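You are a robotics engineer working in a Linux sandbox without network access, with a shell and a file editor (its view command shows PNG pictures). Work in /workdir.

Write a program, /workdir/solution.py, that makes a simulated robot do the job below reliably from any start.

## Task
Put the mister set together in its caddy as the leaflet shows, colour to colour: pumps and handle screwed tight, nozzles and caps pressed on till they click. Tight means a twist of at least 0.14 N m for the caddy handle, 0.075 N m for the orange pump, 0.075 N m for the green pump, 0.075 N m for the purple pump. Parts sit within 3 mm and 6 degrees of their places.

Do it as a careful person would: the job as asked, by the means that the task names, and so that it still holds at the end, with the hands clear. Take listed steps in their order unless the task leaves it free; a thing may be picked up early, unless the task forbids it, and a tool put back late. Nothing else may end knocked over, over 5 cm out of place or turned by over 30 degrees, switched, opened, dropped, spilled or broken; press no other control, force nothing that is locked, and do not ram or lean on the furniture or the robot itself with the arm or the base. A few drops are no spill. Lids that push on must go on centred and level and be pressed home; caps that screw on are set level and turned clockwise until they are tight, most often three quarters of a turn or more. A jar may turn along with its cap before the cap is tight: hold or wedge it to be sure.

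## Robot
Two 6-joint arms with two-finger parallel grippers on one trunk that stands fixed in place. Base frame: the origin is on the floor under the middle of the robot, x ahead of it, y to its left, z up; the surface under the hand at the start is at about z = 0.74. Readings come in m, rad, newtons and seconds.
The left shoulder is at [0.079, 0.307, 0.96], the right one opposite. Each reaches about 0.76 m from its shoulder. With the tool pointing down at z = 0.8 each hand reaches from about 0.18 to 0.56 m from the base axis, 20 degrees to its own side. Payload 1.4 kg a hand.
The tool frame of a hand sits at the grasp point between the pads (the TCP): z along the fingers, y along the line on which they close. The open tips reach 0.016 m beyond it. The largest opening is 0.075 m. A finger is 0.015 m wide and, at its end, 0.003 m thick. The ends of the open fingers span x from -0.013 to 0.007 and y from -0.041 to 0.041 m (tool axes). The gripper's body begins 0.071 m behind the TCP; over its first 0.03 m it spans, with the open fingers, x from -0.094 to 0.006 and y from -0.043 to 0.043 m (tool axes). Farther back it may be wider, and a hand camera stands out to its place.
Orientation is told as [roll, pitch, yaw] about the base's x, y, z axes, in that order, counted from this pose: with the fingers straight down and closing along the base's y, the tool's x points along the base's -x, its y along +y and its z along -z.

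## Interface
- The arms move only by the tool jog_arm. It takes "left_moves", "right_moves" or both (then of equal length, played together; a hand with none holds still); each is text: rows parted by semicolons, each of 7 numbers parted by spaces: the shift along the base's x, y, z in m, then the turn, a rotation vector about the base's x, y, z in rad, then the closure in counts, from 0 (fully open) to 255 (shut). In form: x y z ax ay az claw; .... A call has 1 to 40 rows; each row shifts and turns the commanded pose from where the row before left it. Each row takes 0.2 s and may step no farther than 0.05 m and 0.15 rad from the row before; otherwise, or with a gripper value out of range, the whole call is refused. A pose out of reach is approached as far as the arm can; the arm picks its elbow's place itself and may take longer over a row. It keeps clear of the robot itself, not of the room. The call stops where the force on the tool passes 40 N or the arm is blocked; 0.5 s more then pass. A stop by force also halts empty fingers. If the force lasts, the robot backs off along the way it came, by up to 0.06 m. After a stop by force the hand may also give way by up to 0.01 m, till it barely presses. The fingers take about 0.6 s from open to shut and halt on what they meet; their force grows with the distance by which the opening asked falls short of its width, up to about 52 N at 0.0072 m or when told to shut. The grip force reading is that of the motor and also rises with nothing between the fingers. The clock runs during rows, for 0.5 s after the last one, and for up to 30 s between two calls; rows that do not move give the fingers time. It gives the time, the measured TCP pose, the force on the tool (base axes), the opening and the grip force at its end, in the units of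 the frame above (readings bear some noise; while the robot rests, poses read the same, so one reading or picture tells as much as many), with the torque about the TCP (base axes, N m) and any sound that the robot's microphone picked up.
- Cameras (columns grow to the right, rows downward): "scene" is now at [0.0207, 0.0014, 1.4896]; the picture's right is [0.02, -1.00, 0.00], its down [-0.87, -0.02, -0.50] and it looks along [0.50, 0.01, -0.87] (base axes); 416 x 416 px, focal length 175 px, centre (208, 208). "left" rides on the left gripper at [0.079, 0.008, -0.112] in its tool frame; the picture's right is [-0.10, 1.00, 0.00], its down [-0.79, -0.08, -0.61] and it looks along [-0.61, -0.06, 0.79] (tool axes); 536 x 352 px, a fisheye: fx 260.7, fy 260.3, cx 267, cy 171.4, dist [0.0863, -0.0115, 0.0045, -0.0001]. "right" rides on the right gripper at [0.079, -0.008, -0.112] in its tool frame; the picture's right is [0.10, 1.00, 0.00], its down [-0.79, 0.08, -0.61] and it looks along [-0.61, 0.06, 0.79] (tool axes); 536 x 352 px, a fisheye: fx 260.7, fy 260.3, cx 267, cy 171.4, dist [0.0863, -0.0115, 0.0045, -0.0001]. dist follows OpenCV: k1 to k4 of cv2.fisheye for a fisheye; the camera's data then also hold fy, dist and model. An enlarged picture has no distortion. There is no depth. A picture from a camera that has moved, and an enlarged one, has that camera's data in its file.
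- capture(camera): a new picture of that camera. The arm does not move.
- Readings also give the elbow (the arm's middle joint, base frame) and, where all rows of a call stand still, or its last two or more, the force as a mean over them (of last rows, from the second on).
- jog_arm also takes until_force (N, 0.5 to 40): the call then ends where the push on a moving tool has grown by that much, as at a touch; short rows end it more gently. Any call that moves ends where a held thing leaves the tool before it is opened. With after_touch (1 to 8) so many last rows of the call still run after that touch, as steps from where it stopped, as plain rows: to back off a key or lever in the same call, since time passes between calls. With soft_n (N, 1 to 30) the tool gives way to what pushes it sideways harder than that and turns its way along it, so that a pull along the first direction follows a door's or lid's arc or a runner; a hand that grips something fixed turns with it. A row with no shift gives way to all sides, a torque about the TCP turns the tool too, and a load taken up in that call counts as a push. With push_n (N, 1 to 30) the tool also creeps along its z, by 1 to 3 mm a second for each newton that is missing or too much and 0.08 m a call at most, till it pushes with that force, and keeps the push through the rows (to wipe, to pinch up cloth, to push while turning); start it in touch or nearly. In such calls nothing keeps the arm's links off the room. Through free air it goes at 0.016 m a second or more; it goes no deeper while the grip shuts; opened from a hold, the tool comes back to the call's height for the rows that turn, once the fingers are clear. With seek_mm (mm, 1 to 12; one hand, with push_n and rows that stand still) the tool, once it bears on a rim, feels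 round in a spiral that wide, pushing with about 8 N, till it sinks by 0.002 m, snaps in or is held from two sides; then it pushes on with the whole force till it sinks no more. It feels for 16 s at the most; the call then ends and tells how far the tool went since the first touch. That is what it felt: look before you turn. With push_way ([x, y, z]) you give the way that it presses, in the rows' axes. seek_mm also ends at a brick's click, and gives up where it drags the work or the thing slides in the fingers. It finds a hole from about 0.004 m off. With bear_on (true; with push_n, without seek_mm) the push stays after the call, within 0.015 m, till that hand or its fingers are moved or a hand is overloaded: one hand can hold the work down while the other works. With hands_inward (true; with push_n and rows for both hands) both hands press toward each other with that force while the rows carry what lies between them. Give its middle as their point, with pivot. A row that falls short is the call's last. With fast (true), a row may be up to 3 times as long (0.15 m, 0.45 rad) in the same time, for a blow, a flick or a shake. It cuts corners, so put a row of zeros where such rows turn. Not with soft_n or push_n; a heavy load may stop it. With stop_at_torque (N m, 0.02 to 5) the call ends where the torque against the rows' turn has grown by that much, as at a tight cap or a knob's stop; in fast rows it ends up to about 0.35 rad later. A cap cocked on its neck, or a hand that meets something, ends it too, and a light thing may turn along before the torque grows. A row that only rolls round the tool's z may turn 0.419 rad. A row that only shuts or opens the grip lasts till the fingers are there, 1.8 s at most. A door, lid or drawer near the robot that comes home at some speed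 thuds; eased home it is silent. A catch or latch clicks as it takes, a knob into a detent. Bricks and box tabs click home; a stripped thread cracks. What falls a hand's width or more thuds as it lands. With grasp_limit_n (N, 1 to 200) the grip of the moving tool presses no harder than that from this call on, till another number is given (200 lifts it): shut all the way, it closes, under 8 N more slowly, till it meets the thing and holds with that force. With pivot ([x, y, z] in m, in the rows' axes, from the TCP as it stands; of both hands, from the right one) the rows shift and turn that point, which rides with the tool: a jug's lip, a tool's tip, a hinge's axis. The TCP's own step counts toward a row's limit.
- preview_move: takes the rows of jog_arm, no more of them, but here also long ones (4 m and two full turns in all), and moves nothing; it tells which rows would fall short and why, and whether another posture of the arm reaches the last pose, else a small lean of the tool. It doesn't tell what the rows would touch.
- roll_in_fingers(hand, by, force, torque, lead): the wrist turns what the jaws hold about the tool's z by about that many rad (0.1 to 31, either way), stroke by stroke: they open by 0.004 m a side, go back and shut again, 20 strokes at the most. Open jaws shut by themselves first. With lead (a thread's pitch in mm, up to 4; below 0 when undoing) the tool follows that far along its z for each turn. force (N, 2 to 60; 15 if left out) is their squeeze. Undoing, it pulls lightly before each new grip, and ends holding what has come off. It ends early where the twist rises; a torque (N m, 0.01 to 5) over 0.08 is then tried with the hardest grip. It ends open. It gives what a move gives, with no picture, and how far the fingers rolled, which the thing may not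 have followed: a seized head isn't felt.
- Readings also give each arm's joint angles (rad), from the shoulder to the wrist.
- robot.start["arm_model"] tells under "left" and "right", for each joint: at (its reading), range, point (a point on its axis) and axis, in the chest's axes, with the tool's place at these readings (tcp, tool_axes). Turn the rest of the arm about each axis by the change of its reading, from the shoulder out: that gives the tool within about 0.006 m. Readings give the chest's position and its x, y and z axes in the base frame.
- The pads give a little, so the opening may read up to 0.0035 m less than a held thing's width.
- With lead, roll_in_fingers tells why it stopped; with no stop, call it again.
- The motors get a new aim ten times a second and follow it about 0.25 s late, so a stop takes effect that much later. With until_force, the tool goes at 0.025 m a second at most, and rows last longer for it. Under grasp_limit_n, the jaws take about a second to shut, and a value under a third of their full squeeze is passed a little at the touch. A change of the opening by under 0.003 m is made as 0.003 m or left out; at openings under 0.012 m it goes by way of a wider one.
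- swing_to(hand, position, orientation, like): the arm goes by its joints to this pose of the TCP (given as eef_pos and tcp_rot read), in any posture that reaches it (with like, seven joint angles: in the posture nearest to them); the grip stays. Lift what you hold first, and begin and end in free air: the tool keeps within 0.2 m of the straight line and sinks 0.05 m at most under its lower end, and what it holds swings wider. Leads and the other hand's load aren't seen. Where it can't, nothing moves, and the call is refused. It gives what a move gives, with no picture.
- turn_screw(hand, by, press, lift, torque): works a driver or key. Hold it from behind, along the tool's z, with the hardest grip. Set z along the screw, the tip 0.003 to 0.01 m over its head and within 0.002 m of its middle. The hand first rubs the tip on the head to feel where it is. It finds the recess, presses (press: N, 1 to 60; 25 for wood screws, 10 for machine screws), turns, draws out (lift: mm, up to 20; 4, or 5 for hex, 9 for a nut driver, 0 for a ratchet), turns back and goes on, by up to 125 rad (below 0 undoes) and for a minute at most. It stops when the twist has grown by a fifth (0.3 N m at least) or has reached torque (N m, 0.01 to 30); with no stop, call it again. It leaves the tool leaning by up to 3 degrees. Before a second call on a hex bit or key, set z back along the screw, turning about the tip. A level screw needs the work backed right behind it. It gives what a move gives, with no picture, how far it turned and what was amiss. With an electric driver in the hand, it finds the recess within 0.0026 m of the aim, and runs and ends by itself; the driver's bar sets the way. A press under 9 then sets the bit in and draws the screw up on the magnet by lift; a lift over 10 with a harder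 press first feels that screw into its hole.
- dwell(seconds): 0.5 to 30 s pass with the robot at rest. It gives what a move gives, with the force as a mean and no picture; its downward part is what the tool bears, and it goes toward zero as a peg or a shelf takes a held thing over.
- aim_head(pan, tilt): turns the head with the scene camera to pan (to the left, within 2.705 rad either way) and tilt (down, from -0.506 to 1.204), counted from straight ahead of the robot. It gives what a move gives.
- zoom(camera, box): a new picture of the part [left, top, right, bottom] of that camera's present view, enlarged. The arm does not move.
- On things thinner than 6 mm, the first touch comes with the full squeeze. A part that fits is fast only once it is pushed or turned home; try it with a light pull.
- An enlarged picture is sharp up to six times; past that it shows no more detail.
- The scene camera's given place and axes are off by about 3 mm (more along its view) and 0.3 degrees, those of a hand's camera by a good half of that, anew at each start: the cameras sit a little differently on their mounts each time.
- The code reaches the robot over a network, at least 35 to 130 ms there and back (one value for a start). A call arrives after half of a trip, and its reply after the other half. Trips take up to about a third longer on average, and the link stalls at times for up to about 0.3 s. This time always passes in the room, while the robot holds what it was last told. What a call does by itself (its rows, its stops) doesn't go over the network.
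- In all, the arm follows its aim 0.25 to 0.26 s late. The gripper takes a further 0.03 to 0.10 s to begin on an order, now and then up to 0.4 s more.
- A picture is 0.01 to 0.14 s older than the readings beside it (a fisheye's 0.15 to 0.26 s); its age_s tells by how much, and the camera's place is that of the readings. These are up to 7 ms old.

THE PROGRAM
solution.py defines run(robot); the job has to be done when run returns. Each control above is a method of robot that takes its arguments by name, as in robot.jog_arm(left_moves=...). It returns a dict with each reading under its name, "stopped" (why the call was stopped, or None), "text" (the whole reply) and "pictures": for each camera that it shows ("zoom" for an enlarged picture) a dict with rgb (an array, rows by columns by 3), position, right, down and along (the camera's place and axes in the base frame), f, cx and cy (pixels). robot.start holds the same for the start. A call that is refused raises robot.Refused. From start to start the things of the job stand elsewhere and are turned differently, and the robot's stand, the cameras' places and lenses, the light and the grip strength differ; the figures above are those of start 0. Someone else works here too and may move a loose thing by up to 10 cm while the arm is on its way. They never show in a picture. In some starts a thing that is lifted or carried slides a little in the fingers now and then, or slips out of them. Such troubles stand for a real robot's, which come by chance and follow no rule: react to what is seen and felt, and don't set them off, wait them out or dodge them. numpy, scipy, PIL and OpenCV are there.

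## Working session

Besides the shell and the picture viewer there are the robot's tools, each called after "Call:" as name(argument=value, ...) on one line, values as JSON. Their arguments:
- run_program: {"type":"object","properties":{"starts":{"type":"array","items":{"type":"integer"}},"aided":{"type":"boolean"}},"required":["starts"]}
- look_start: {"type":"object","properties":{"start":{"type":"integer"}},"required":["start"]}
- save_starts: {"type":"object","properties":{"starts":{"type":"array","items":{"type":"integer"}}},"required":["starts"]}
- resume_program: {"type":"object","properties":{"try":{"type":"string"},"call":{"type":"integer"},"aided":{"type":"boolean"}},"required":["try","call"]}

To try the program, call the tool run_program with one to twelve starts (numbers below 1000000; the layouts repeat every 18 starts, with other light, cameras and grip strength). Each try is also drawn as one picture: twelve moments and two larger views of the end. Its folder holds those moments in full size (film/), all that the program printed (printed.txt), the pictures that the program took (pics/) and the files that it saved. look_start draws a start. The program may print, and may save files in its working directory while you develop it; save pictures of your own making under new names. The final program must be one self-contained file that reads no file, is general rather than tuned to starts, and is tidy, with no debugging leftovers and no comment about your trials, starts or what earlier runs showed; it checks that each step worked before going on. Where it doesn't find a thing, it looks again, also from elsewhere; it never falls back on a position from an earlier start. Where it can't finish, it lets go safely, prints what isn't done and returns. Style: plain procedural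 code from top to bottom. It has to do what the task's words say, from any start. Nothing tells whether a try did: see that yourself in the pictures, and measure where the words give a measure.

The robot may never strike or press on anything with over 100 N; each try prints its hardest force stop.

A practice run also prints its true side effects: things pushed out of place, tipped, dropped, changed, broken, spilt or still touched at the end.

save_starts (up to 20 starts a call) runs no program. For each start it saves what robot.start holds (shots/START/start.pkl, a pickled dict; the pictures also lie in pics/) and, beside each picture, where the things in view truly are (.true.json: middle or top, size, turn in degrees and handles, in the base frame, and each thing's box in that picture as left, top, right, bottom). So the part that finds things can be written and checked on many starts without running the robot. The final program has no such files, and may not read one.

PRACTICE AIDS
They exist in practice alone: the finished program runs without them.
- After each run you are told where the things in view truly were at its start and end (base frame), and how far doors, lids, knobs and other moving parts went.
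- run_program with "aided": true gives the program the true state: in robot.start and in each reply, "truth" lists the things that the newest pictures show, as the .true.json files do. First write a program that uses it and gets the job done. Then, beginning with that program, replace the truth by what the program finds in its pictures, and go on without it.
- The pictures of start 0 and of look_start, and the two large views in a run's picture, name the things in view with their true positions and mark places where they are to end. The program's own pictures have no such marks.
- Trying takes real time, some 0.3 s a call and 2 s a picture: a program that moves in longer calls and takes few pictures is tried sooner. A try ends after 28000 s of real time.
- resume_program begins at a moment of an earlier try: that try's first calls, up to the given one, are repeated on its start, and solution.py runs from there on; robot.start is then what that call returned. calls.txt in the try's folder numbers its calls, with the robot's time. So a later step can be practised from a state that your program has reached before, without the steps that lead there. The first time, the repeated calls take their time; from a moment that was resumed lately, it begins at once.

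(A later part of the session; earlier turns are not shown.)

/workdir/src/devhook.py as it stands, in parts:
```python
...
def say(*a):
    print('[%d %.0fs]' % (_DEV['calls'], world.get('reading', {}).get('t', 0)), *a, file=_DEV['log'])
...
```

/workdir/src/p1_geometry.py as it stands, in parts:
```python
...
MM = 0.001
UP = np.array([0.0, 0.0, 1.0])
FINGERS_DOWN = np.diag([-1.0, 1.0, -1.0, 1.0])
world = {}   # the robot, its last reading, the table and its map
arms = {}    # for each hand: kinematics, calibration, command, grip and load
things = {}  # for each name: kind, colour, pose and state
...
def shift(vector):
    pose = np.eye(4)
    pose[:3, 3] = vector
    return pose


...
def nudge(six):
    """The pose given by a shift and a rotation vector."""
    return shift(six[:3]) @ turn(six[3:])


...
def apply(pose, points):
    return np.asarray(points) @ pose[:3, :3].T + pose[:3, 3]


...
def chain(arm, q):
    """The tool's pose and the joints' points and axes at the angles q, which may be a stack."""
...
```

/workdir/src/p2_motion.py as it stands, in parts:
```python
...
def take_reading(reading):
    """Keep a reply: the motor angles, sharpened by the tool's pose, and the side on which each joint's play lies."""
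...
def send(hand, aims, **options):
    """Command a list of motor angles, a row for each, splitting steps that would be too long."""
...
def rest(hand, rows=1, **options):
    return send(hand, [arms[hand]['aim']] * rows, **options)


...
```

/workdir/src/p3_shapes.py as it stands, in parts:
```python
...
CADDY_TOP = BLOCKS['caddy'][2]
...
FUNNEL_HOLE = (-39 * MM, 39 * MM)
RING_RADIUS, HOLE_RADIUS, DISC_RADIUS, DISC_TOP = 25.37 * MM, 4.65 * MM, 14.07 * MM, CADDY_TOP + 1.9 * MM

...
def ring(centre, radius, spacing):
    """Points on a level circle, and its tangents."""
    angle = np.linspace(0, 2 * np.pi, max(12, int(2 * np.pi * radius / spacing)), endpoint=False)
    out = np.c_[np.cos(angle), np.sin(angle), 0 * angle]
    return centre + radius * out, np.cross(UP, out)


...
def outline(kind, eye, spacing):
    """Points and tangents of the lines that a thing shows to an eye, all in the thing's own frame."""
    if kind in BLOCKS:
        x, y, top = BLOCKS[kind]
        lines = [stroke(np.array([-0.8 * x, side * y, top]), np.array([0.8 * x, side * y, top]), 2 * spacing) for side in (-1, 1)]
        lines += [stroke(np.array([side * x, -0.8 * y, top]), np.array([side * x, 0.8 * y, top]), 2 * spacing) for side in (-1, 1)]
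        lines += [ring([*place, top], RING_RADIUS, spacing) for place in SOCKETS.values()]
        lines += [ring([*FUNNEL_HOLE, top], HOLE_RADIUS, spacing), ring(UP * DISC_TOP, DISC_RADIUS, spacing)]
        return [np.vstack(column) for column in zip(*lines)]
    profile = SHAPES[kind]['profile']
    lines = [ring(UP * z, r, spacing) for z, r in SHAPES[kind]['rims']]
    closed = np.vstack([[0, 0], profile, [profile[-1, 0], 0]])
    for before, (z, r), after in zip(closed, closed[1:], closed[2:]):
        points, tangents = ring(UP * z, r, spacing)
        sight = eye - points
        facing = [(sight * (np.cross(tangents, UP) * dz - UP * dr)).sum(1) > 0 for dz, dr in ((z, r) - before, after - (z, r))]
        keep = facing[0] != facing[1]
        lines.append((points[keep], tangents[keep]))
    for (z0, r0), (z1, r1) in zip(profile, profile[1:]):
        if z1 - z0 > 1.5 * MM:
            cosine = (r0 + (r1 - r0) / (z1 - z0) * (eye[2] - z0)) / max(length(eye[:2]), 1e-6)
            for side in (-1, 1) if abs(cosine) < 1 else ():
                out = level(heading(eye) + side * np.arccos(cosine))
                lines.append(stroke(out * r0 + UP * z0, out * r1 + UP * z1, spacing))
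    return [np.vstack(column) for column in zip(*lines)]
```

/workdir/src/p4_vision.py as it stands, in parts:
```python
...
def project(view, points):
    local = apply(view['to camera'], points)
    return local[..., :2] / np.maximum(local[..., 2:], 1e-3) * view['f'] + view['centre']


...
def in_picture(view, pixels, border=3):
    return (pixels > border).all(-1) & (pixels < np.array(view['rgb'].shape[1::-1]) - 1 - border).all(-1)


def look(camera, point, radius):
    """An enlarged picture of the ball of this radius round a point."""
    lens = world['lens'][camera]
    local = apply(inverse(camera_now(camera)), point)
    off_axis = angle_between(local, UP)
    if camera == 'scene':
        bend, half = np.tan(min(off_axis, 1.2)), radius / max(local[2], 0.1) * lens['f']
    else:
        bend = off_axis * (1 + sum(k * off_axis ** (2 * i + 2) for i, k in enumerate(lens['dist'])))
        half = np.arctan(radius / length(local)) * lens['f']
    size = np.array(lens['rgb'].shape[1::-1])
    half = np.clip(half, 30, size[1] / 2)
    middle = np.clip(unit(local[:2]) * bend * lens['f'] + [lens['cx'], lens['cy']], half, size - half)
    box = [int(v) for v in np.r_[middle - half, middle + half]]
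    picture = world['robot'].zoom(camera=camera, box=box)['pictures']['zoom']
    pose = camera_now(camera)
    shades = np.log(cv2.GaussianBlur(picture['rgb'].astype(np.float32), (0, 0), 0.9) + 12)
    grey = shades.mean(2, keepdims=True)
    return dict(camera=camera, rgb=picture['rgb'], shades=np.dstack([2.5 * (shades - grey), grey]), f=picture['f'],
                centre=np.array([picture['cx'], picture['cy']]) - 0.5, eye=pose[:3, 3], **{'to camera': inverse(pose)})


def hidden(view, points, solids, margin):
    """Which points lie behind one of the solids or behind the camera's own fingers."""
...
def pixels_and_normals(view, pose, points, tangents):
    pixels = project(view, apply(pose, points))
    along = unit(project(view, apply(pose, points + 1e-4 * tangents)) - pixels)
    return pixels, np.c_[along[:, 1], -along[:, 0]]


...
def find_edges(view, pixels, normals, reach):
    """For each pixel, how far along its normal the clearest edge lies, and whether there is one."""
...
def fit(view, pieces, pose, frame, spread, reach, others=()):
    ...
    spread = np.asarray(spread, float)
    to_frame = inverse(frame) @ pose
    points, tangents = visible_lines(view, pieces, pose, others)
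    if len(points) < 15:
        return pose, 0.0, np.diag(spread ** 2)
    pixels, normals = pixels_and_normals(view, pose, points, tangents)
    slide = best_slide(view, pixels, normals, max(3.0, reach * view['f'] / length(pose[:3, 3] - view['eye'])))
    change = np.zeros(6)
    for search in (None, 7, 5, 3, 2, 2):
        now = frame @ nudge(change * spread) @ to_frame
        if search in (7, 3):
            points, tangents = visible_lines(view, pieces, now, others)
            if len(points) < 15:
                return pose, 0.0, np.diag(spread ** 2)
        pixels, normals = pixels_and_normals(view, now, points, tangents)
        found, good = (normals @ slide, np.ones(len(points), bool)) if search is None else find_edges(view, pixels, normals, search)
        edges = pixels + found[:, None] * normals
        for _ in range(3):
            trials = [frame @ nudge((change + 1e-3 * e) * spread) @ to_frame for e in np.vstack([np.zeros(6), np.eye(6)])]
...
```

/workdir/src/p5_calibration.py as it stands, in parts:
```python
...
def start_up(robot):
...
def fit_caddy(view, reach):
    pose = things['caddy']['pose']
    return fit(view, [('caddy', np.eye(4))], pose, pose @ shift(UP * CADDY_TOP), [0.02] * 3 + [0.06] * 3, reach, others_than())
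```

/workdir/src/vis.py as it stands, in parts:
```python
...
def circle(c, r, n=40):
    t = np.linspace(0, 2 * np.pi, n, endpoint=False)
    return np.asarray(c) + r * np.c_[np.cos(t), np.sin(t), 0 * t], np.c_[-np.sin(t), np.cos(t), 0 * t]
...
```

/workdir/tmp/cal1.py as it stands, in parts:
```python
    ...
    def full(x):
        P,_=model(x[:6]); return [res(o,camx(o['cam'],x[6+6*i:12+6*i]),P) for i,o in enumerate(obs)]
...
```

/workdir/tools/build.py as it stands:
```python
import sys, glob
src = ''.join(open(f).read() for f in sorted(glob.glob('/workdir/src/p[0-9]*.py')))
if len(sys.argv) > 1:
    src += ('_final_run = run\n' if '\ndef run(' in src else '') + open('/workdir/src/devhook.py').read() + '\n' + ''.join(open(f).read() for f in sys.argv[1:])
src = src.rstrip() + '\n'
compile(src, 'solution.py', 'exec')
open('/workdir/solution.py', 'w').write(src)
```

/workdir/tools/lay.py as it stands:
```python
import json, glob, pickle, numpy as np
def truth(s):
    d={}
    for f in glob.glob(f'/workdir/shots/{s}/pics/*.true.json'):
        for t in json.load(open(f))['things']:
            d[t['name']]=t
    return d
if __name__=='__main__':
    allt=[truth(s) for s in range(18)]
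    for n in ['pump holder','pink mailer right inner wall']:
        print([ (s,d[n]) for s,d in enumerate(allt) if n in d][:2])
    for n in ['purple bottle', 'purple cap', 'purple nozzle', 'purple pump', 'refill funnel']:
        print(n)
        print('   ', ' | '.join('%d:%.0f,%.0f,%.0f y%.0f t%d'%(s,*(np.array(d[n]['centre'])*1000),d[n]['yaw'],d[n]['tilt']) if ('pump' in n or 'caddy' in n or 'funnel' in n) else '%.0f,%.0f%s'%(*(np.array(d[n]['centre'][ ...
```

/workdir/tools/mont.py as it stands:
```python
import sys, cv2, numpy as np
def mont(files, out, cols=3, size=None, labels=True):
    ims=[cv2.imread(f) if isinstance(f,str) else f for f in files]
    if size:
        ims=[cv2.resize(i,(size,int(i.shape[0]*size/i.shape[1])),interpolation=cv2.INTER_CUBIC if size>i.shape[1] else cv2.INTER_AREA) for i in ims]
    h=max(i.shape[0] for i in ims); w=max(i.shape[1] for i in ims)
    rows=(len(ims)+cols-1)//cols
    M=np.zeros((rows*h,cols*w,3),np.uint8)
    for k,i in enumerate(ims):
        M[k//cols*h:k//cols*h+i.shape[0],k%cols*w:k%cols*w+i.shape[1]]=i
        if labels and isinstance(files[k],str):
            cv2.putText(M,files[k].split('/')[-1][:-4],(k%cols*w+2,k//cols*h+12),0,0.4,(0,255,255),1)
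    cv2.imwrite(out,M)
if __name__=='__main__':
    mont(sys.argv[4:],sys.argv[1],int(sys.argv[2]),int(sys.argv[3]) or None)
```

```bash
cd /workdir && python3 - <<'E'
import pickle, numpy as np, sys
np.set_printoptions(linewidth=200, suppress=True, precision=1)
for i in range(1,20):
    d=pickle.load(open('runs/007_start10/v/%03d.pkl'%i,'rb'))
    for h in ('left','right'):
        if d['view']['camera'] in (h,'scene'):
            a=d['arms'][h]
            print(i,h,a['q']*1000,(a['aim']-a['q'])*1000)
print(d['arms']['left']['range'].T*1000, d['arms']['right']['range'].T*1000)
E
head -c 1500 runs/007_start10/calls.txt; cat src/dev.py
```

```text
1 left [-1375.9    28.3  1573.7  1527.1  1571.5  -107.1] [-106.5   -7.1  -33.5   34.5   -5.3   84.2]
1 right [-1341.8    47.3  1564.3  1527.8  1572.8     9.1] [-140.9  -25.6   -5.5   33.7   -3.7  -44.3]
2 left [ 874.4  193.  2232.8  444.1 2139.5 1614.9] [ 62.3 -77.   64.1  41.4  21.8 253.8]
3 left [  264.7   814.6  1222.4  1367.3   993.4 -1491.1] [ 10.  -41.6  68.3 -26.6  -7.5 190.8]
4 left [  471.8   -44.4  2541.8    88.5  1271.6 -1321.7] [ 37.7 -88.2  32.4  33.7  28.  215.8]
5 left [ 925.5  835.  1214.4 1264.5 2006.5 -262.6] [ 26.4 -24.4  18.6  29.1   9.5 213.6]
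6 left [ 325.7  660.  1448.1 1136.8 1346.4 1049.6] [   2.7 -116.3  142.7  -37.8  -13.4  194.7]
7 left [  992.     21.1  2197.5   670.3  1969.6 -1291.2] [ 54.  -29.6 -15.9  55.6  21.9 226.6]
8 left [ 413.2   93.3 2265.5  395.7 1472.1 1171. ] [ 16.2 -87.   88.7   4.5  -5.9 209.3]
9 left [ 955.7  553.5 1414.1 1310.2 2064.4 1724.3] [ 51.7 -55.8  64.   21.1  -0.6 241.8]
10 right [  63.   752.   862.4 1529.2 1853.4  876.9] [1048.6  228.1  -48.9 -123.7  220.   842.7]
11 right [  63.8  751.9  888.5 1503.  1852.6  871.2] [  500.8  -366.7   833.2  -726.1  -875.7 -2767.9]
12 right [  61.6  757.6  860.7 1528.8 1864.2  881.9] [ 1029.2  -687.1  1316.5 -1214.     33.6   312.8]
13 right [  59.6  757.3  860.6 1527.8 1864.9  880.9] [  948.3   220.5   -85.2  -160.1  -293.1 -2299.5]
14 right [ 669.7  209.3 1875.1  798.  2093.3  180.2] [  543.5   321.   -171.9  -201.4  -127.6 -1397.5]
15 right [-118.9  680.6 1208.1 1529.4 1344.4 1476.3] [ 713.   242.3 -168.1 -403.7 -242.9 -815. ]
16 right [-123.8  681.7 1205.5 1529.1 1341.6 1495.1] [1114.9 -120.6   73.6 -473.6  371.  -963.9]
17 right [-126.6  687.5 1201.5 1529.7 1342.8 1512.3] [  792.1  -207.9   582.3 -1118.9  -254.9 -1590.4]
18 right [ 469.1  612.7 1266.5 1485.6 1732.1 1083.9] [  772.2   320.1  -240.8  -387.5   314.9 -1763.3]
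19 right [-315.6  290.5 1644.8 1285.1 1223.1 2047.2] [ 1366.6  -233.1   557.  -1060.3   479.5 -2614.2]
[[-2583.1 -1535.9    34.9 -1535.9    34.9 -2059.5]
 [ 3019.4  2059.5  3054.3  1535.9  3106.7  2059.5]] [[-2583.1 -1535.9    34.9 -1535.9    34.9 -2059.5]
 [ 3019.4  2059.5  3054.3  1535.9  3106.7  2059.5]]
1 3.2 s jog_arm
2 7.2 s jog_arm
3 7.3 s capture
4 7.4 s zoom
5 8.2 s jog_arm
6 9.3 s jog_arm
7 14.3 s jog_arm
8 15.1 s jog_arm
9 15.2 s zoom
10 21.6 s jog_arm
11 22.4 s jog_arm
12 22.5 s zoom
13 25.3 s jog_arm
14 26.1 s jog_arm
15 26.2 s zoom
16 29.7 s jog_arm
17 30.5 s jog_arm
18 30.6 s zoom
19 35.8 s jog_arm
20 36.6 s jog_arm
21 36.7 s zoom
22 43.1 s jog_arm
23 43.9 s jog_arm
24 44.0 s zoom
25 50.8 s jog_arm
26 51.5 s jog_arm
27 51.6 s zoom
28 54.3 s jog_arm
29 55.1 s jog_arm
30 55.2 s zoom
31 60.8 s jog_arm
32 61.8 s jog_arm
33 65.5 s jog_arm
34 66.4 s jog_arm
35 66.5 s zoom
36 67.3 s jog_arm
37 68.1 s jog_arm
38 68.9 s jog_arm
39 69.0 s zoom
40 69.9 s jog_arm
41 70.7 s jog_arm
42 70.9 s zoom
43 71.7 s jog_arm
44 72.5 s jog_arm
45 72.6 s zoom
46 73.5 s jog_arm
47 76.7 s jog_arm
48 77.5 s jog_arm
49 77.6 s zoom
50 82.8 s jog_arm
51 83.5 s jog_arm
52 83.6 s zoom
53 84.5 s jog_arm
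54 85.3 s jog_arm
55 85.5 s zoom
56 86.4 s jog_arm
57 87.2 s jog_arm
58 87.3 s zoom
59 88.2 s jog_arm
60 91.2 s jog_arm
61 92.0 s jog_arm
62 92.1 s zoom
63 96.1 s jog_arm
64 96.9 s jog_arm
65 97.0 s zoom
import sys, pickle, time
from kin import *
import cv2
np.set_printoptions(linewidth=200, suppress=True, precision=4)
MOUNT = {}
class Bot:
    def __init__(s, robot, start=None):
        s.robot = robot; s.r = robot.start; st = start or robot.start
        s.arm = {h: arm_of(st, h) for h in ('left', 'right')}
        s.qc = {h: s.q(h) for h in s.arm}
        s.claw = {h: 0 for h in s.arm}
        s.fish = {}
        s.mount = {}
        for h in s.arm:
            pic = st['pictures'][h]; p, R = pose_of(st, h)
            C = np.array([pic['right'], pic['down'], pic['along']]).T
            s.mount[h] = (R.T @ (pic['position'] - p), R.T @ C)
            s.fish[h] = pic
        s.log = []
    def q(s, h):
        return np.array(s.r[h + '_joint angles'])[J6]
    def rows(s, h, qs):
        out = []; p0, R0 = fk(s.arm[h], s.qc[h])[:2]
        for q in qs:
            p1, R1 = fk(s.arm[h], q)[:2]
            out.append('%.5f %.5f %.5f %.5f %.5f %.5f %d' % (*(p1 - p0), *logrot(R1 @ R0.T), s.claw[h])); p0, R0 = p1, R1
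        return out
    def moveq(s, h, q, speed=1.0, **kw):
        q0 = s.qc[h]; n = 1
        while True:
            qs = [q0 + (q - q0) * (k + 1) / n for k in range(n)]
            v = np.array([[float(x) for x in r.split()] for r in s.rows(h, qs)])
            if np.linalg.norm(v[:, :3], axis=1).max() < 0.045 * speed and np.linalg.norm(v[:, 3:6], axis=1).max() < 0.14 * speed: break
            n += 1
        for k in range(0, n, 40):
            s.r = s.robot.jog_arm(**{h + '_moves': ';'.join(s.rows(h, qs[k:k + 40]))}, **kw)
            s.qc[h] = qs[k:k + 40][-1]
            if s.r['stopped']:
                print('STOP', s.r['stopped']); s.qc[h] = s.q(h); break
        return s.r
    def solve(s, h, p, R):
        a = s.arm[h]; best = None
        az = np.arctan2(p[1] - a['pt'][0][1], p[0] - a['pt'][0][0]) * a['ax'][0][2]
        for q0 in (s.qc[h], [az, 0.5, 1.6, 0.8, 1.57, 0], [az, 0.5, 1.6, 0.8, 1.57, 1.5], [az, 0.5, 1.6, 0.8, 1.57, -1.5]):
            q, e = ik(a, np.array(p), R, q0)
            if e < 1e-4: return q
    def go(s, h, p, R, **kw):
        q = s.solve(h, p, R)
        if q is None:
            print('no ik', h, p); return None
        return s.moveq(h, q, **kw)
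    def cam(s, h):
        p, R = pose_of(s.r, h)
        return p + R @ s.mount[h][0], R @ s.mount[h][1]
    def look(s, h, P, half, tag=''):
        if h == 'scene':
            pic = s.robot.start['pictures']['scene'] if not hasattr(s, 'scene') else s.scene
            v = np.array([pic['right'], pic['down'], pic['along']]) @ (np.array(P) - pic['position'])
            c = v[:2] / v[2] * pic['f'] + [pic['cx'], pic['cy']]; w = half / v[2] * pic['f']; lim = [416, 416]
        else:
            c0, C = s.cam(h); v = C.T @ (np.array(P) - c0); pic = s.fish[h]
            th = np.arctan2(np.hypot(v[0], v[1]), v[2]); k = pic['dist']
            td = th * (1 + k[0] * th ** 2 + k[1] * th ** 4 + k[2] * th ** 6 + k[3] * th ** 8)
            c = v[:2] / np.hypot(v[0], v[1]) * td * pic['f'] + [pic['cx'], pic['cy']]; w = half / np.linalg.norm(v) * pic['f']; lim = [536, 352]
        w = min(w, lim[1] / 2)
        c = np.clip(c, w, np.array(lim) - w)
        r = s.robot.zoom(camera=h, box=[int(c[0] - w), int(c[1] - w), int(c[0] + w), int(c[1] + w)])
        pic = r['pictures']['zoom']
        s.log.append(dict(tag=tag, cam=h, pic=pic, qc=dict(s.qc), r={k: v for k, v in s.r.items() if k not in ('pictures', 'text')}))
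        return pic
    def save(s):
        pickle.dump(dict(start={k: v for k, v in s.robot.start.items()}, log=s.log), open('log.pkl', 'wb'))
```

```bash
cd /workdir && python3 tools/mont.py tmp/m.png 3 536 runs/007_start10/v/00[2-7].jpg
```

```text
(no output)
```

View /workdir/tmp/m.png

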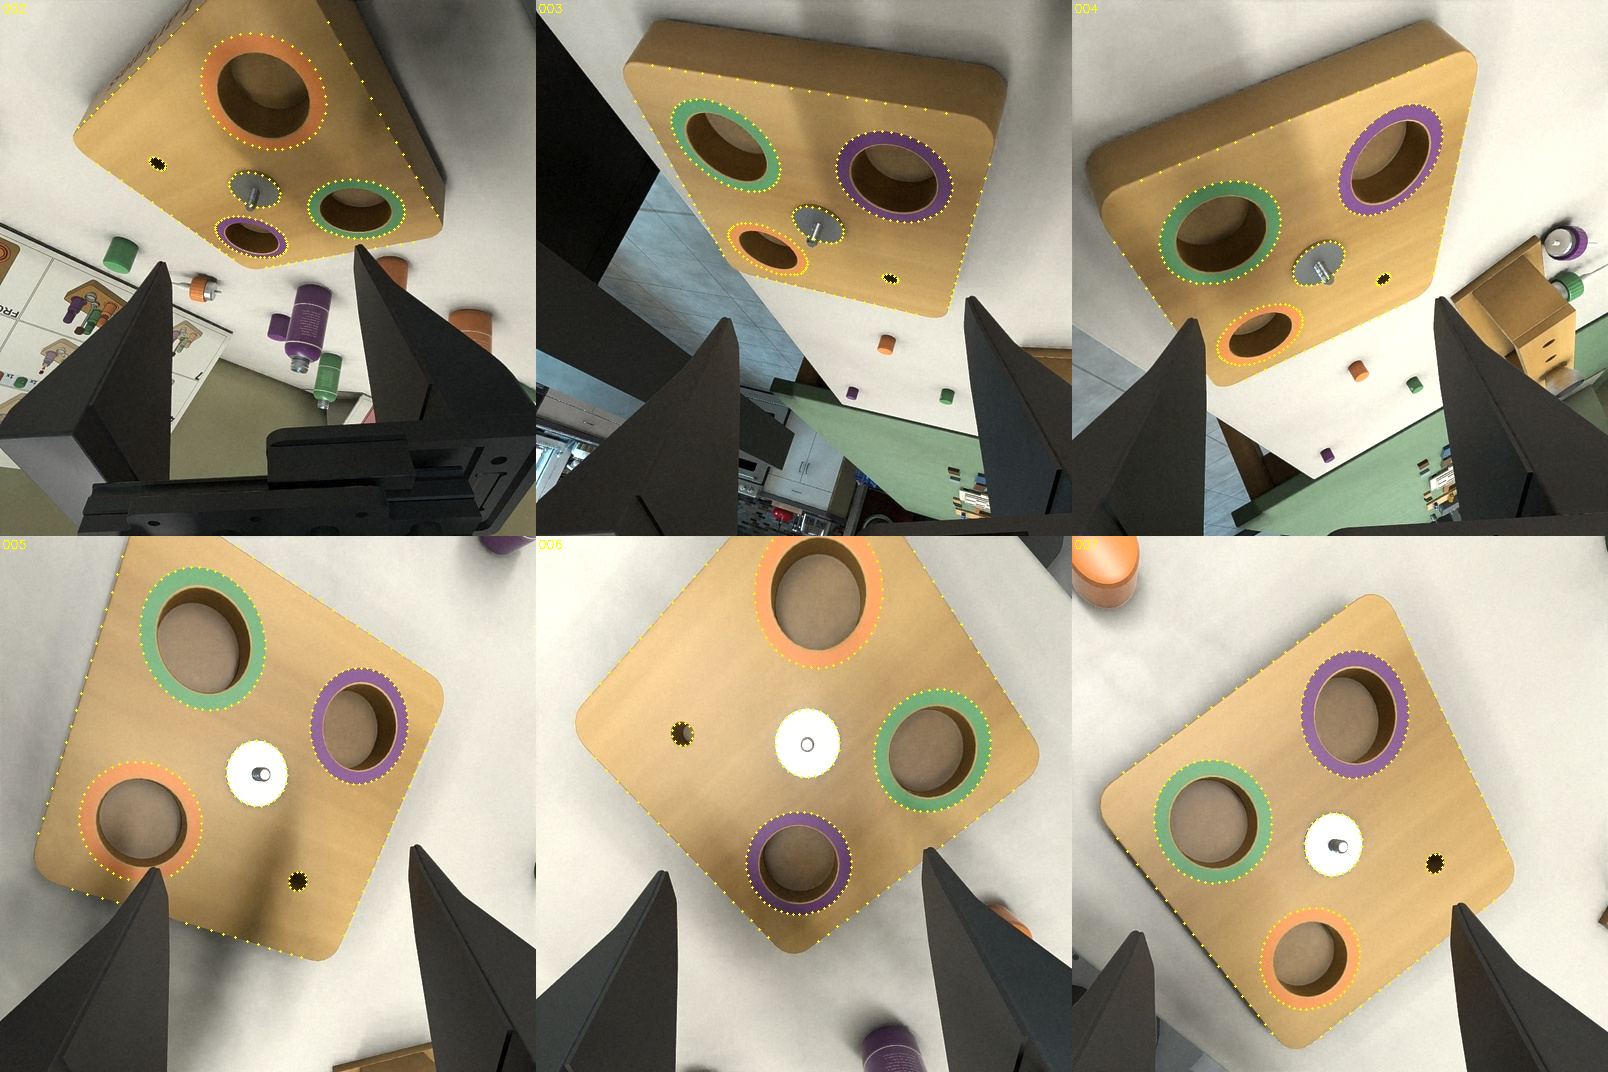

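```bash
cd /workdir && cat > exp/e2.py <<'E'
def experiment(robot):
    start_up(robot)
    h = 'left'
    def gap(tag, r=None):
        say(tag, (arms[h]['aim'] - arms[h]['q']) * 1000, arms[h]['q'] * 1000)
    q0 = arms[h]['q'].copy()
    r = send(h, [q0 + [0, -.1, -.3, .45, 0, 0]]); say(r['text']); say([k for k in r]); gap('beyond')
    r = send(h, [q0]); gap('back')
    for k in range(6):
        q = q0 + np.random.RandomState(k).randn(6) * .03 * (k > 0) + [0, 0, .1, -.1, 0, 0]
        P = chain(arms[h], q)[0]
        like = np.insert(q, 2, 0.0)
        r = take_reading(robot.swing_to(hand=h, position=list(P[:3, 3]), orientation=list(Rotation.from_matrix((P @ FINGERS_DOWN)[:3, :3]).as_euler('xyz')), like=list(like)))
        arms[h]['aim'] = q; gap('swing')
        if k == 0: say(r['text'])
        rest(h); gap('rest')
        send(h, [q + .05]); gap('+'); send(h, [q]); gap('-')
E
python3 tools/build.py exp/e2.py; python3 - <<'E'
import sys; sys.path.insert(0,'/workdir/tools')
from lay import truth
for s in range(18):
    d=truth(s); print(s,[ (n.split()[-1],d[n]['size']) for n in ('bamboo caddy','purple bottle','caddy handle','refill funnel','purple cap','purple pump','purple nozzle') if n in d])
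E
```

```text
0 [('caddy', [0.152, 0.152, 0.041]), ('bottle', [0.036, 0.036, 0.084]), ('handle', [0.028, 0.028, 0.144]), ('funnel', [0.036, 0.036, 0.041]), ('cap', [0.027, 0.027, 0.029]), ('pump', [0.027, 0.027, 0.087]), ('nozzle', [0.014, 0.014, 0.014])]
1 [('caddy', [0.152, 0.152, 0.041]), ('bottle', [0.036, 0.036, 0.084]), ('handle', [0.028, 0.028, 0.144]), ('funnel', [0.036, 0.036, 0.041]), ('cap', [0.027, 0.027, 0.029]), ('pump', [0.027, 0.027, 0.087]), ('nozzle', [0.014, 0.014, 0.014])]
2 [('caddy', [0.152, 0.152, 0.041]), ('bottle', [0.036, 0.036, 0.084]), ('handle', [0.028, 0.028, 0.144]), ('funnel', [0.036, 0.036, 0.041]), ('cap', [0.027, 0.027, 0.029]), ('pump', [0.027, 0.027, 0.087]), ('nozzle', [0.014, 0.014, 0.014])]
3 [('caddy', [0.152, 0.152, 0.041]), ('bottle', [0.036, 0.036, 0.084]), ('handle', [0.028, 0.028, 0.144]), ('funnel', [0.036, 0.036, 0.041]), ('cap', [0.027, 0.027, 0.029]), ('pump', [0.027, 0.027, 0.087]), ('nozzle', [0.014, 0.014, 0.014])]
4 [('caddy', [0.152, 0.152, 0.041]), ('bottle', [0.036, 0.036, 0.084]), ('handle', [0.028, 0.028, 0.144]), ('funnel', [0.036, 0.036, 0.041]), ('cap', [0.027, 0.027, 0.029]), ('pump', [0.027, 0.027, 0.087]), ('nozzle', [0.014, 0.014, 0.014])]
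5 [('caddy', [0.152, 0.152, 0.041]), ('bottle', [0.036, 0.036, 0.084]), ('handle', [0.028, 0.028, 0.144]), ('funnel', [0.036, 0.036, 0.041]), ('cap', [0.027, 0.027, 0.029]), ('pump', [0.027, 0.027, 0.087]), ('nozzle', [0.014, 0.014, 0.014])]
6 [('caddy', [0.152, 0.152, 0.041]), ('bottle', [0.036, 0.036, 0.084]), ('handle', [0.028, 0.028, 0.144]), ('funnel', [0.036, 0.036, 0.041]), ('cap', [0.027, 0.027, 0.029]), ('pump', [0.027, 0.027, 0.087]), ('nozzle', [0.014, 0.014, 0.014])]
7 [('caddy', [0.152, 0.152, 0.041]), ('bottle', [0.036, 0.036, 0.084]), ('handle', [0.028, 0.028, 0.144]), ('funnel', [0.036, 0.036, 0.041]), ('cap', [0.027, 0.027, 0.029]), ('pump', [0.027, 0.027, 0.087]), ('nozzle', [0.014, 0.014, 0.014])]
8 [('caddy', [0.152, 0.152, 0.041]), ('bottle', [0.036, 0.036, 0.084]), ('handle', [0.028, 0.028, 0.144]), ('funnel', [0.036, 0.036, 0.041]), ('cap', [0.027, 0.027, 0.029]), ('pump', [0.027, 0.027, 0.087]), ('nozzle', [0.014, 0.014, 0.014])]
9 [('caddy', [0.152, 0.152, 0.041]), ('bottle', [0.036, 0.036, 0.084]), ('handle', [0.028, 0.028, 0.144]), ('funnel', [0.036, 0.036, 0.041]), ('cap', [0.027, 0.027, 0.029]), ('pump', [0.027, 0.027, 0.087]), ('nozzle', [0.014, 0.014, 0.014])]
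10 [('caddy', [0.152, 0.152, 0.041]), ('bottle', [0.036, 0.036, 0.084]), ('handle', [0.028, 0.028, 0.144]), ('funnel', [0.036, 0.036, 0.041]), ('cap', [0.027, 0.027, 0.029]), ('pump', [0.027, 0.027, 0.087]), ('nozzle', [0.014, 0.014, 0.014])]
11 [('caddy', [0.152, 0.152, 0.041]), ('bottle', [0.036, 0.036, 0.084]), ('handle', [0.028, 0.028, 0.144]), ('funnel', [0.036, 0.036, 0.041]), ('cap', [0.027, 0.027, 0.029]), ('nozzle', [0.014, 0.014, 0.014])]
12 [('caddy', [0.152, 0.152, 0.041]), ('bottle', [0.036, 0.036, 0.084]), ('handle', [0.028, 0.028, 0.144]), ('funnel', [0.036, 0.036, 0.041]), ('cap', [0.027, 0.027, 0.029]), ('pump', [0.027, 0.027, 0.087])]
13 [('caddy', [0.152, 0.152, 0.041]), ('bottle', [0.036, 0.036, 0.084]), ('handle', [0.028, 0.028, 0.144]), ('funnel', [0.036, 0.036, 0.041]), ('cap', [0.027, 0.027, 0.029]), ('pump', [0.027, 0.027, 0.087]), ('nozzle', [0.014, 0.014, 0.014])]
14 [('caddy', [0.152, 0.152, 0.041]), ('bottle', [0.036, 0.036, 0.084]), ('handle', [0.028, 0.028, 0.144]), ('funnel', [0.036, 0.036, 0.041]), ('cap', [0.027, 0.027, 0.029]), ('pump', [0.027, 0.027, 0.087]), ('nozzle', [0.014, 0.014, 0.014])]
15 [('caddy', [0.152, 0.152, 0.041]), ('bottle', [0.036, 0.036, 0.084]), ('handle', [0.028, 0.028, 0.144]), ('funnel', [0.036, 0.036, 0.041]), ('cap', [0.027, 0.027, 0.029]), ('pump', [0.027, 0.027, 0.087]), ('nozzle', [0.014, 0.014, 0.014])]
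16 [('caddy', [0.152, 0.152, 0.041]), ('bottle', [0.036, 0.036, 0.084]), ('handle', [0.028, 0.028, 0.144]), ('funnel', [0.036, 0.036, 0.041]), ('cap', [0.027, 0.027, 0.029]), ('pump', [0.027, 0.027, 0.087]), ('nozzle', [0.014, 0.014, 0.014])]
17 [('caddy', [0.152, 0.152, 0.041]), ('bottle', [0.036, 0.036, 0.084]), ('handle', [0.028, 0.028, 0.144]), ('funnel', [0.036, 0.036, 0.041]), ('cap', [0.027, 0.027, 0.029]), ('pump', [0.027, 0.027, 0.087]), ('nozzle', [0.014, 0.014, 0.014])]
```

Call:
run_program(starts=[10], aided=true)

```text
start 10: the program ran to its end; ended at 25 s after 26 calls; force stops 0; side effects: none; picture: runs/008_start10/film.png
truly, at the start (base frame, m): bamboo caddy middle [0.365, 0.088, 0.76], turned -10.0 degrees; orange bottle middle [0.363, 0.342, 0.782], turned 91.0 degrees; green bottle middle [0.617, 0.442, 0.782], turned 103.0 degrees; purple bottle middle [0.471, 0.243, 0.782], turned 89.0 degrees; refill funnel middle [0.54, -0.201, 0.813], turned -164.0 degrees; caddy handle middle [0.445, 0.435, 0.812], turned -143.0 degrees; orange nozzle middle [0.366, -0.101, 0.747], turned 45.0 degrees; orange cap middle [0.375, 0.229, 0.754], turned -110.0 degrees; green pump middle [0.609, -0.166, 0.753], turned -94.0 degrees; green nozzle middle [0.417, -0.212, 0.747], turned -128.0 degrees; green cap middle [0.584, 0.079, 0.754], turned 42.0 degrees; purple pump middle [0.576, -0.084, 0.752], turned 38.0 degrees; purple nozzle middle [0.289, -0.281, 0.747], turned 38.0 degrees; purple cap middle [0.57, 0.287, 0.754], turned 40.0 degrees; pump holder middle [0.533, -0.176, 0.775], turned -74.0 degrees; soap box middle [0.415, 0.585, 0.748], turned -84.0 degrees
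truly, at the end (base frame, m): bamboo caddy middle [0.365, 0.088, 0.76], turned -10.0 degrees; orange bottle middle [0.363, 0.342, 0.782], turned 91.0 degrees; green bottle middle [0.617, 0.442, 0.782], turned 103.0 degrees; purple bottle middle [0.471, 0.243, 0.782], turned 89.0 degrees; refill funnel middle [0.54, -0.201, 0.813], turned -164.0 degrees; caddy handle middle [0.445, 0.435, 0.812], turned -143.0 degrees; orange nozzle middle [0.366, -0.101, 0.747], turned 45.0 degrees; orange cap middle [0.375, 0.229, 0.754], turned -110.0 degrees; green pump middle [0.609, -0.166, 0.753], turned -94.0 degrees; green nozzle middle [0.417, -0.212, 0.747], turned -128.0 degrees; green cap middle [0.584, 0.079, 0.754], turned 42.0 degrees; purple pump middle [0.576, -0.084, 0.752], turned 38.0 degrees; purple nozzle middle [0.289, -0.281, 0.747], turned 38.0 degrees; purple cap middle [0.57, 0.287, 0.754], turned 40.0 degrees; soap box middle [0.415, 0.585, 0.748], turned -84.0 degrees; pump holder middle [0.533, -0.176, 0.775], turned -74.0 degrees
```

```bash
cd /workdir && cut -c1-330 runs/008_start10/dev.txt
```

```text
[1 1s] t: 1.0
left_eef_pos: [0.2277, 0.4734, 1.0279]
left_tcp_rot: [-0.005, 0.026, 0.0]
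left_ft_force: [-1.1, -0.8, -2.4]
left_moment: [-0.03, 0.01, 0.03]
left_gripper_width: 0.0749
left_grip_force: 0.0
left_joint angles: [-0.677, 0.04, 0.0, 1.599, 1.525, 1.583, -0.677]
left_elbow: [0.084, 0.3192, 1.224]
left hand out of reach, approached as far as the arm can: row 2 (row 2: joint 4 at its end (1 is at the shoulder); short by 0.035 m and 0.017 rad)
right_eef_pos: [0.3175, -0.104, 0.9656]
right_tcp_rot: [-0.002, -0.007, 0.007]
right_ft_force: [0.5, 0.0, -0.2]
right_moment: [0.01, -0.01, -0.01]
right_gripper_width: 0.0749
right_grip_force: 0.1
right_joint angles: [0.579, 0.333, 0.0, 1.492, 1.311, 1.576, 0.574]
right_elbow: [0.149, -0.242, 1.2091]
left joints allow a turn about the tool's z of: [1.047, -2.618]
chest position: [0.0001, 0.0001, 0.96]
chest axes: [[1.0, 0.0, 0.0], [0.0, 1.0, 0.0], [0.0, 0.0, 1.0]]
head pan, tilt: [0.192, 1.007]
[1 1s] ['stopped', 'text', 't', 'left_eef_pos', 'left_tcp_rot', 'left_ft_force', 'left_moment', 'left_gripper_width', 'left_grip_force', 'left_joint angles', 'left_elbow', 'left hand out of reach, approached as far as the arm can', 'right_eef_pos', 'right_tcp_rot', 'right_ft_force', 'right_moment', 'right_gripper_width', 'right_
[1 1s] beyond [  -3.72  -66.22 -202.84  288.6    -0.6    -2.33] [-678.24   39.91 1599.02 1525.73 1583.5  -677.83]
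[2 2s] back [   1.61 -138.29  -56.19  243.39    1.15    2.66] [-683.57  211.99 1752.37 1120.94 1581.75 -682.81]
[3 3s] swing [-0.72 -4.58  5.19 10.42  0.05  1.  ] [-681.24   78.27 1790.99 1253.91 1582.85 -681.16]
[3 3s] t: 3.1
left_eef_pos: [0.2454, 0.4886, 0.9679]
left_tcp_rot: [0.021, -0.007, 0.0]
left_ft_force: [2.0, 0.9, 1.6]
left_moment: [0.06, -0.02, -0.02]
left_gripper_width: 0.0749
left_grip_force: 0.1
left_joint angles: [-0.681, 0.079, 0.0, 1.791, 1.255, 1.583, -0.681]
left_elbow: [0.0921, 0.3259, 1.223]
right_eef_pos: [0.3175, -0.1039, 0.9656]
right_tcp_rot: [-0.002, -0.007, 0.007]
right_ft_force: [0.2, 0.6, 0.1]
right_moment: [-0.01, 0.0, 0.04]
right_gripper_width: 0.0749
right_grip_force: 0.1
right_joint angles: [0.579, 0.333, 0.0, 1.492, 1.311, 1.576, 0.574]
right_elbow: [0.149, -0.242, 1.2091]
chest position: [0.0001, 0.0001, 0.96]
chest axes: [[1.0, 0.0, 0.0], [0.0, 1.0, 0.0], [0.0, 0.0, 1.0]]
head pan, tilt: [0.192, 1.007]
[4 4s] rest [ 1.65 -4.75  4.92  5.63  0.3   1.35] [-683.61   78.44 1791.26 1258.7  1582.6  -681.51]
[5 5s] + [ 8.66 11.94  9.    3.11 11.11  8.9 ] [-640.63  111.76 1837.18 1311.22 1621.79 -639.05]
[6 6s] - [ -6.56 -10.17  -6.66  -7.59  -1.86  -5.96] [-675.4    83.86 1802.84 1271.92 1584.76 -674.19]
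[7 7s] swing [  3.39 -12.76 -10.26  -6.78   2.68 -15.81] [-636.63   68.1  1790.6  1238.92 1606.18 -733.39]
[8 8s] rest [  3.64 -10.91  -9.95  -3.22   4.22  -8.99] [-636.88   66.25 1790.29 1235.36 1604.64 -740.21]
[9 9s] + [ 5.82  6.95  9.03  7.    8.13 10.81] [-589.06   98.39 1821.3  1275.13 1650.74 -710.01]
[10 10s] - [ -8.39 -14.33  -7.53  -5.18  -8.67  -8.25] [-624.84   69.67 1787.86 1237.32 1617.53 -740.95]
[11 11s] swing [-4.46  4.01 -7.96  2.54 -6.06  8.39] [-690.     67.99 1740.05 1311.   1535.16 -713.8 ]
[12 12s] rest [-3.58  4.13 -8.08  2.52 -6.07  7.49] [-690.89   67.87 1740.17 1311.02 1535.17 -712.9 ]
[13 12s] + [ 7.42  8.61 11.57  3.47  7.85  9.76] [-651.89  113.39 1770.53 1360.07 1571.24 -665.17]
[14 14s] - [ -9.79 -11.97  -8.83  -4.64 -11.98 -11.71] [-684.67   83.98 1740.92 1318.18 1541.08 -693.69]
[15 14s] swing [ 5.13  2.3  11.8  -7.75  5.46  3.08] [-633.44   84.48 1787.28 1216.17 1569.12 -693.88]
[16 15s] rest [ 5.05  1.67 11.31 -8.22  7.01  4.61] [-633.35   85.12 1787.77 1216.64 1567.57 -695.4 ]
[17 16s] + [ 6.94 10.51  9.87  3.39 10.85  8.13] [-585.25  126.27 1839.2  1255.03 1613.73 -648.93]
[18 17s] - [ -6.32 -13.86  -6.57  -4.22 -10.06  -5.65] [-621.98  100.65 1805.64 1212.65 1584.63 -685.15]
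[19 18s] swing [ -3.85 -10.32  -9.93   3.7   -4.28  -2.18] [-676.6    99.01 1776.23 1281.44 1574.63 -725.52]
[20 19s] rest [ -3.49 -10.29  -9.97   3.69  -4.36  -1.87] [-676.96   98.99 1776.27 1281.44 1574.71 -725.82]
[21 20s] + [ 5.4  10.57 10.1   3.58  7.91 10.49] [-635.85  128.12 1806.2  1331.55 1612.44 -688.18]
[22 21s] - [ -7.89 -13.87  -6.29  -5.17  -8.14  -8.47] [-672.56  102.56 1772.59 1290.31 1578.49 -719.22]
[23 22s] swing [  0.84 -12.88  11.26  -6.1    0.39   3.89] [-669.57   76.65 1857.85 1262.87 1585.8  -636.57]
[24 23s] rest [  1.55 -13.25  11.29  -7.08   1.52   4.47] [-670.28   77.02 1857.81 1263.85 1584.67 -637.15]
[25 24s] + [ 6.46  8.23 10.23  4.56  6.36  4.94] [-625.19  105.53 1908.87 1302.2  1629.82 -587.62]
[26 25s] - [ -5.01 -12.68 -10.6   -7.36  -6.52  -8.79] [-663.72   76.45 1879.7  1264.12 1592.71 -623.89]
[26 25s] END cpu 0
[26 25s] CHECKPOINT end call 26
```

```bash
cd /workdir && cat > tools/lib.py <<'E'
"""offline access to the program's functions:  from lib import *"""
import glob, pickle, sys, json
exec(compile(''.join(open(f).read() for f in sorted(glob.glob('/workdir/src/p[0-9]*.py'))), 'prog', 'exec'))
np.set_printoptions(linewidth=200, suppress=True, precision=2)
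def load_view(path):
    d = pickle.load(open(path if path.startswith('/') else '/workdir/runs/' + path, 'rb'))
    arms.clear(); arms.update(d['arms']); things.clear(); things.update(d['things']); world['table'] = d['table']
    v = d['view']; v['shades'] = shades_of(v['rgb'])
    return v
E
python3 - <<'E'
import re
p='/workdir/src/p4_vision.py'; s=open(p).read()
s=s.replace("""    shades = np.log(cv2.GaussianBlur(picture['rgb'].astype(np.float32), (0, 0), 0.9) + 12)
    grey = shades.mean(2, keepdims=True)
    return dict(camera=camera, rgb=picture['rgb'], shades=np.dstack([2.5 * (shades - grey), grey]), f=picture['f'],""","""    return dict(camera=camera, rgb=picture['rgb'], shades=shades_of(picture['rgb']), f=picture['f'],""")
s=s.replace("def look(camera","""def shades_of(rgb):
    \"\"\"A picture as three hue channels and a brightness, all logarithmic, so that steps count alike in light and shade.\"\"\"
    shades = np.log(cv2.GaussianBlur(rgb.astype(np.float32), (0, 0), 0.9) + 12)
    grey = shades.mean(2, keepdims=True)
    return np.dstack([2.5 * (shades - grey), grey])


def look(camera""")
open(p,'w').write(s)
E
cat > tmp/b1.py <<'E'
import sys; sys.path.insert(0,'/workdir/tools')
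from lib import *
# params mm: a, ringR, ringz, holeR, discR, discz, halfx, halfy, socketR, floorz, bottomz
P0=np.array([39,25.37,0,4.65,14.07,1.9,76,76,18.7,-20,-26.])
def model(P):
    a,R,rz,hr,dr,dz,hx,hy,sr,fz,bz=P*MM; out=[]
    ang=np.linspace(0,2*np.pi,48,endpoint=False); c=np.c_[np.cos(ang),np.sin(ang),0*ang]; t=np.cross(UP,c)
    for k,(x,y) in enumerate(((a,a),(a,-a),(-a,-a))): out.append((k,c*R+[x,y,rz],t))
    out.append((3,(c*hr+[-a,a,0])[::2],t[::2])); out.append((4,c*dr+[0,0,dz],t))
    s=np.linspace(-.058,.058,30); o=0*s
    for k,sg in enumerate((1,-1)):
        out.append((5+k,np.c_[s,o+sg*hy,o],np.tile([1.,0,0],(30,1)))); out.append((7+k,np.c_[o+sg*hx,s,o],np.tile([0,1.,0],(30,1))))
    return np.concatenate([np.full(len(p),k) for k,p,_ in out]),np.vstack([p for _,p,_ in out]),np.vstack([t for _,_,t in out])
views=[]
for i in range(2,10):
    v=load_view('007_start10/v/%03d.pkl'%i); pose,share,_=fit_caddy(v,.035); v['top']=pose@shift(UP*CADDY_TOP)
    pts=apply(v['top'],model(P0)[1]); v['ok']=in_picture(v,project(v,pts),8)&~hidden(v,pts,[],0); views.append(v)
free=[0,1,2,3,4,5,7]
x=np.zeros(len(free)+6*len(views))
def unpack(x):
    P=P0.copy(); P[free]+=x[:len(free)]
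    return P,[v['top']@nudge(x[len(free)+6*i:][:6]*1e-3) for i,v in enumerate(views)]
for reach in (6,5,4,3,3):
    P,T=unpack(x); k,pts,tan=model(P); E=[]
    for v,t in zip(views,T):
        px,n=pixels_and_normals(v,t,pts,tan); f,g=find_edges(v,px,n,reach); E.append((px+f[:,None]*n,n,g&v['ok']))
    def res(x,full=False):
        P,T=unpack(x); pts=model(P)[1]
        r=[((project(v,apply(t,pts))-e)*n).sum(1)*g for v,t,(e,n,g) in zip(views,T,E)]
        return np.array(r) if full else np.concatenate(r)
    x=least_squares(res,x,loss='soft_l1',f_scale=.3).x
    r=res(x,True); print(unpack(x)[0], np.median(np.abs(r[r!=0])))
for i in range(len(views)): print([round(float(np.median(r[i][(k==j)&(r[i]!=0)])),1) if ((k==j)&(r[i]!=0)).any() else None for j in range(9)], x[len(free)+6*i:][:6])
E
python3 tmp/b1.py
```

```text
[ 39.05  25.39   0.61   4.7   14.12   2.27  76.    76.02  18.7  -20.   -26.  ] 0.15174896843134558
[ 39.05  25.4    0.65   4.7   14.12   2.29  76.    76.03  18.7  -20.   -26.  ] 0.13193818661333118
[ 39.06  25.4    0.65   4.7   14.11   2.29  76.    76.03  18.7  -20.   -26.  ] 0.11996037027497414
[ 39.06  25.41   0.65   4.7   14.11   2.3   76.    76.03  18.7  -20.   -26.  ] 0.11194107582131538
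[ 39.06  25.41   0.65   4.71  14.11   2.3   76.    76.03  18.7  -20.   -26.  ] 0.10650499202321904
[0.1, -0.1, -0.1, -0.2, -0.2, -0.2, -0.0, -0.2, 0.1] [-0.24 -0.15 -0.66  0.68  2.81  0.93]
[0.1, -0.1, -0.0, -0.3, -0.3, 0.0, 0.0, -0.0, -0.0] [ 0.06 -6.42  1.42 26.76 15.61  6.33]
[0.1, -0.0, 0.0, -0.2, -0.2, 0.0, 0.0, -0.2, 0.0] [-0.16  0.5  -0.84  2.68  5.61  1.53]
[0.1, -0.0, -0.0, 0.0, 0.1, 0.4, -0.0, 0.2, 0.0] [-0.03 -0.   -0.45  0.95  0.96  0.2 ]
[0.1, -0.0, 0.0, 0.4, 0.2, 0.1, 0.0, 0.0, 0.0] [ 0.01  0.   -0.38  3.02  1.13 -0.16]
[0.1, -0.1, -0.0, 0.0, 0.1, 0.2, 0.3, 0.2, 0.0] [-0.05  0.03 -0.61  3.56  4.84  0.04]
[0.1, 0.0, -0.0, -0.0, -0.0, 0.0, -0.0, -0.3, 0.1] [-0.08  0.   -0.61  2.88  1.97 -0.28]
[0.2, -0.1, -0.1, -0.0, -0.1, 0.2, 0.1, 0.4, 0.1] [-0.11 -0.22 -0.65  1.92  3.34  0.23]
```

```bash
cd /workdir && python3 - <<'E'
p='/workdir/src/p3_shapes.py'; s=open(p).read()
s=s.replace("RING_RADIUS, HOLE_RADIUS, DISC_RADIUS, DISC_TOP = 25.37 * MM, 4.65 * MM, 14.07 * MM, CADDY_TOP + 1.9 * MM",
"RING_RADIUS, RING_TOP, HOLE_RADIUS = 25.4 * MM, CADDY_TOP + 0.65 * MM, 4.7 * MM\nDISC_RADIUS, DISC_TOP = 14.1 * MM, CADDY_TOP + 2.3 * MM")
s=s.replace("ring([*place, top], RING_RADIUS","ring([*place, RING_TOP], RING_RADIUS")
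open(p,'w').write(s)
p='/workdir/src/p4_vision.py'; s=open(p).read()
s=s.replace("for search in (None, 7, 5, 3, 2, 2):","for search in (None, 12, 9, 7, 5, 4, 3, 2.5, 2.5):").replace("if search in (7, 3):","if search in (12, 7, 3):")
open(p,'w').write(s)
E
cat > tmp/b2.py <<'E'
import sys; sys.path.insert(0,'/workdir/tools')
from lib import *
ims=[]
for i in (2,3,4,5,7,9):
    v=load_view('007_start10/v/%03d.pkl'%i); pose,share,_=fit_caddy(v,.035); print(i,share)
    c=project(v,apply(pose,UP*.033)); k=8
    M=np.array([[k,0,240-k*c[0]],[0,k,240-k*c[1]]]); im=cv2.warpAffine(v['rgb'][...,::-1],M,(480,480),flags=cv2.INTER_CUBIC)
    for z,col in ((15,(0,0,255)),(17,(0,255,0))):
        for u in project(v,apply(pose,ring(UP*(CADDY_TOP+z*MM),.003,.0006)[0])): cv2.circle(im,tuple(np.round(M@[*u,1]).astype(int)),1,col,-1)
    ims.append(im)
cv2.imwrite('tmp/m.png',np.vstack([np.hstack(ims[:3]),np.hstack(ims[3:])]))
E
python3 tmp/b2.py
```

```text
2 0.8565022421524664
3 0.3275862068965517
4 0.8623481781376519
5 0.8968253968253969
7 0.8320610687022901
9 0.8607142857142858
```

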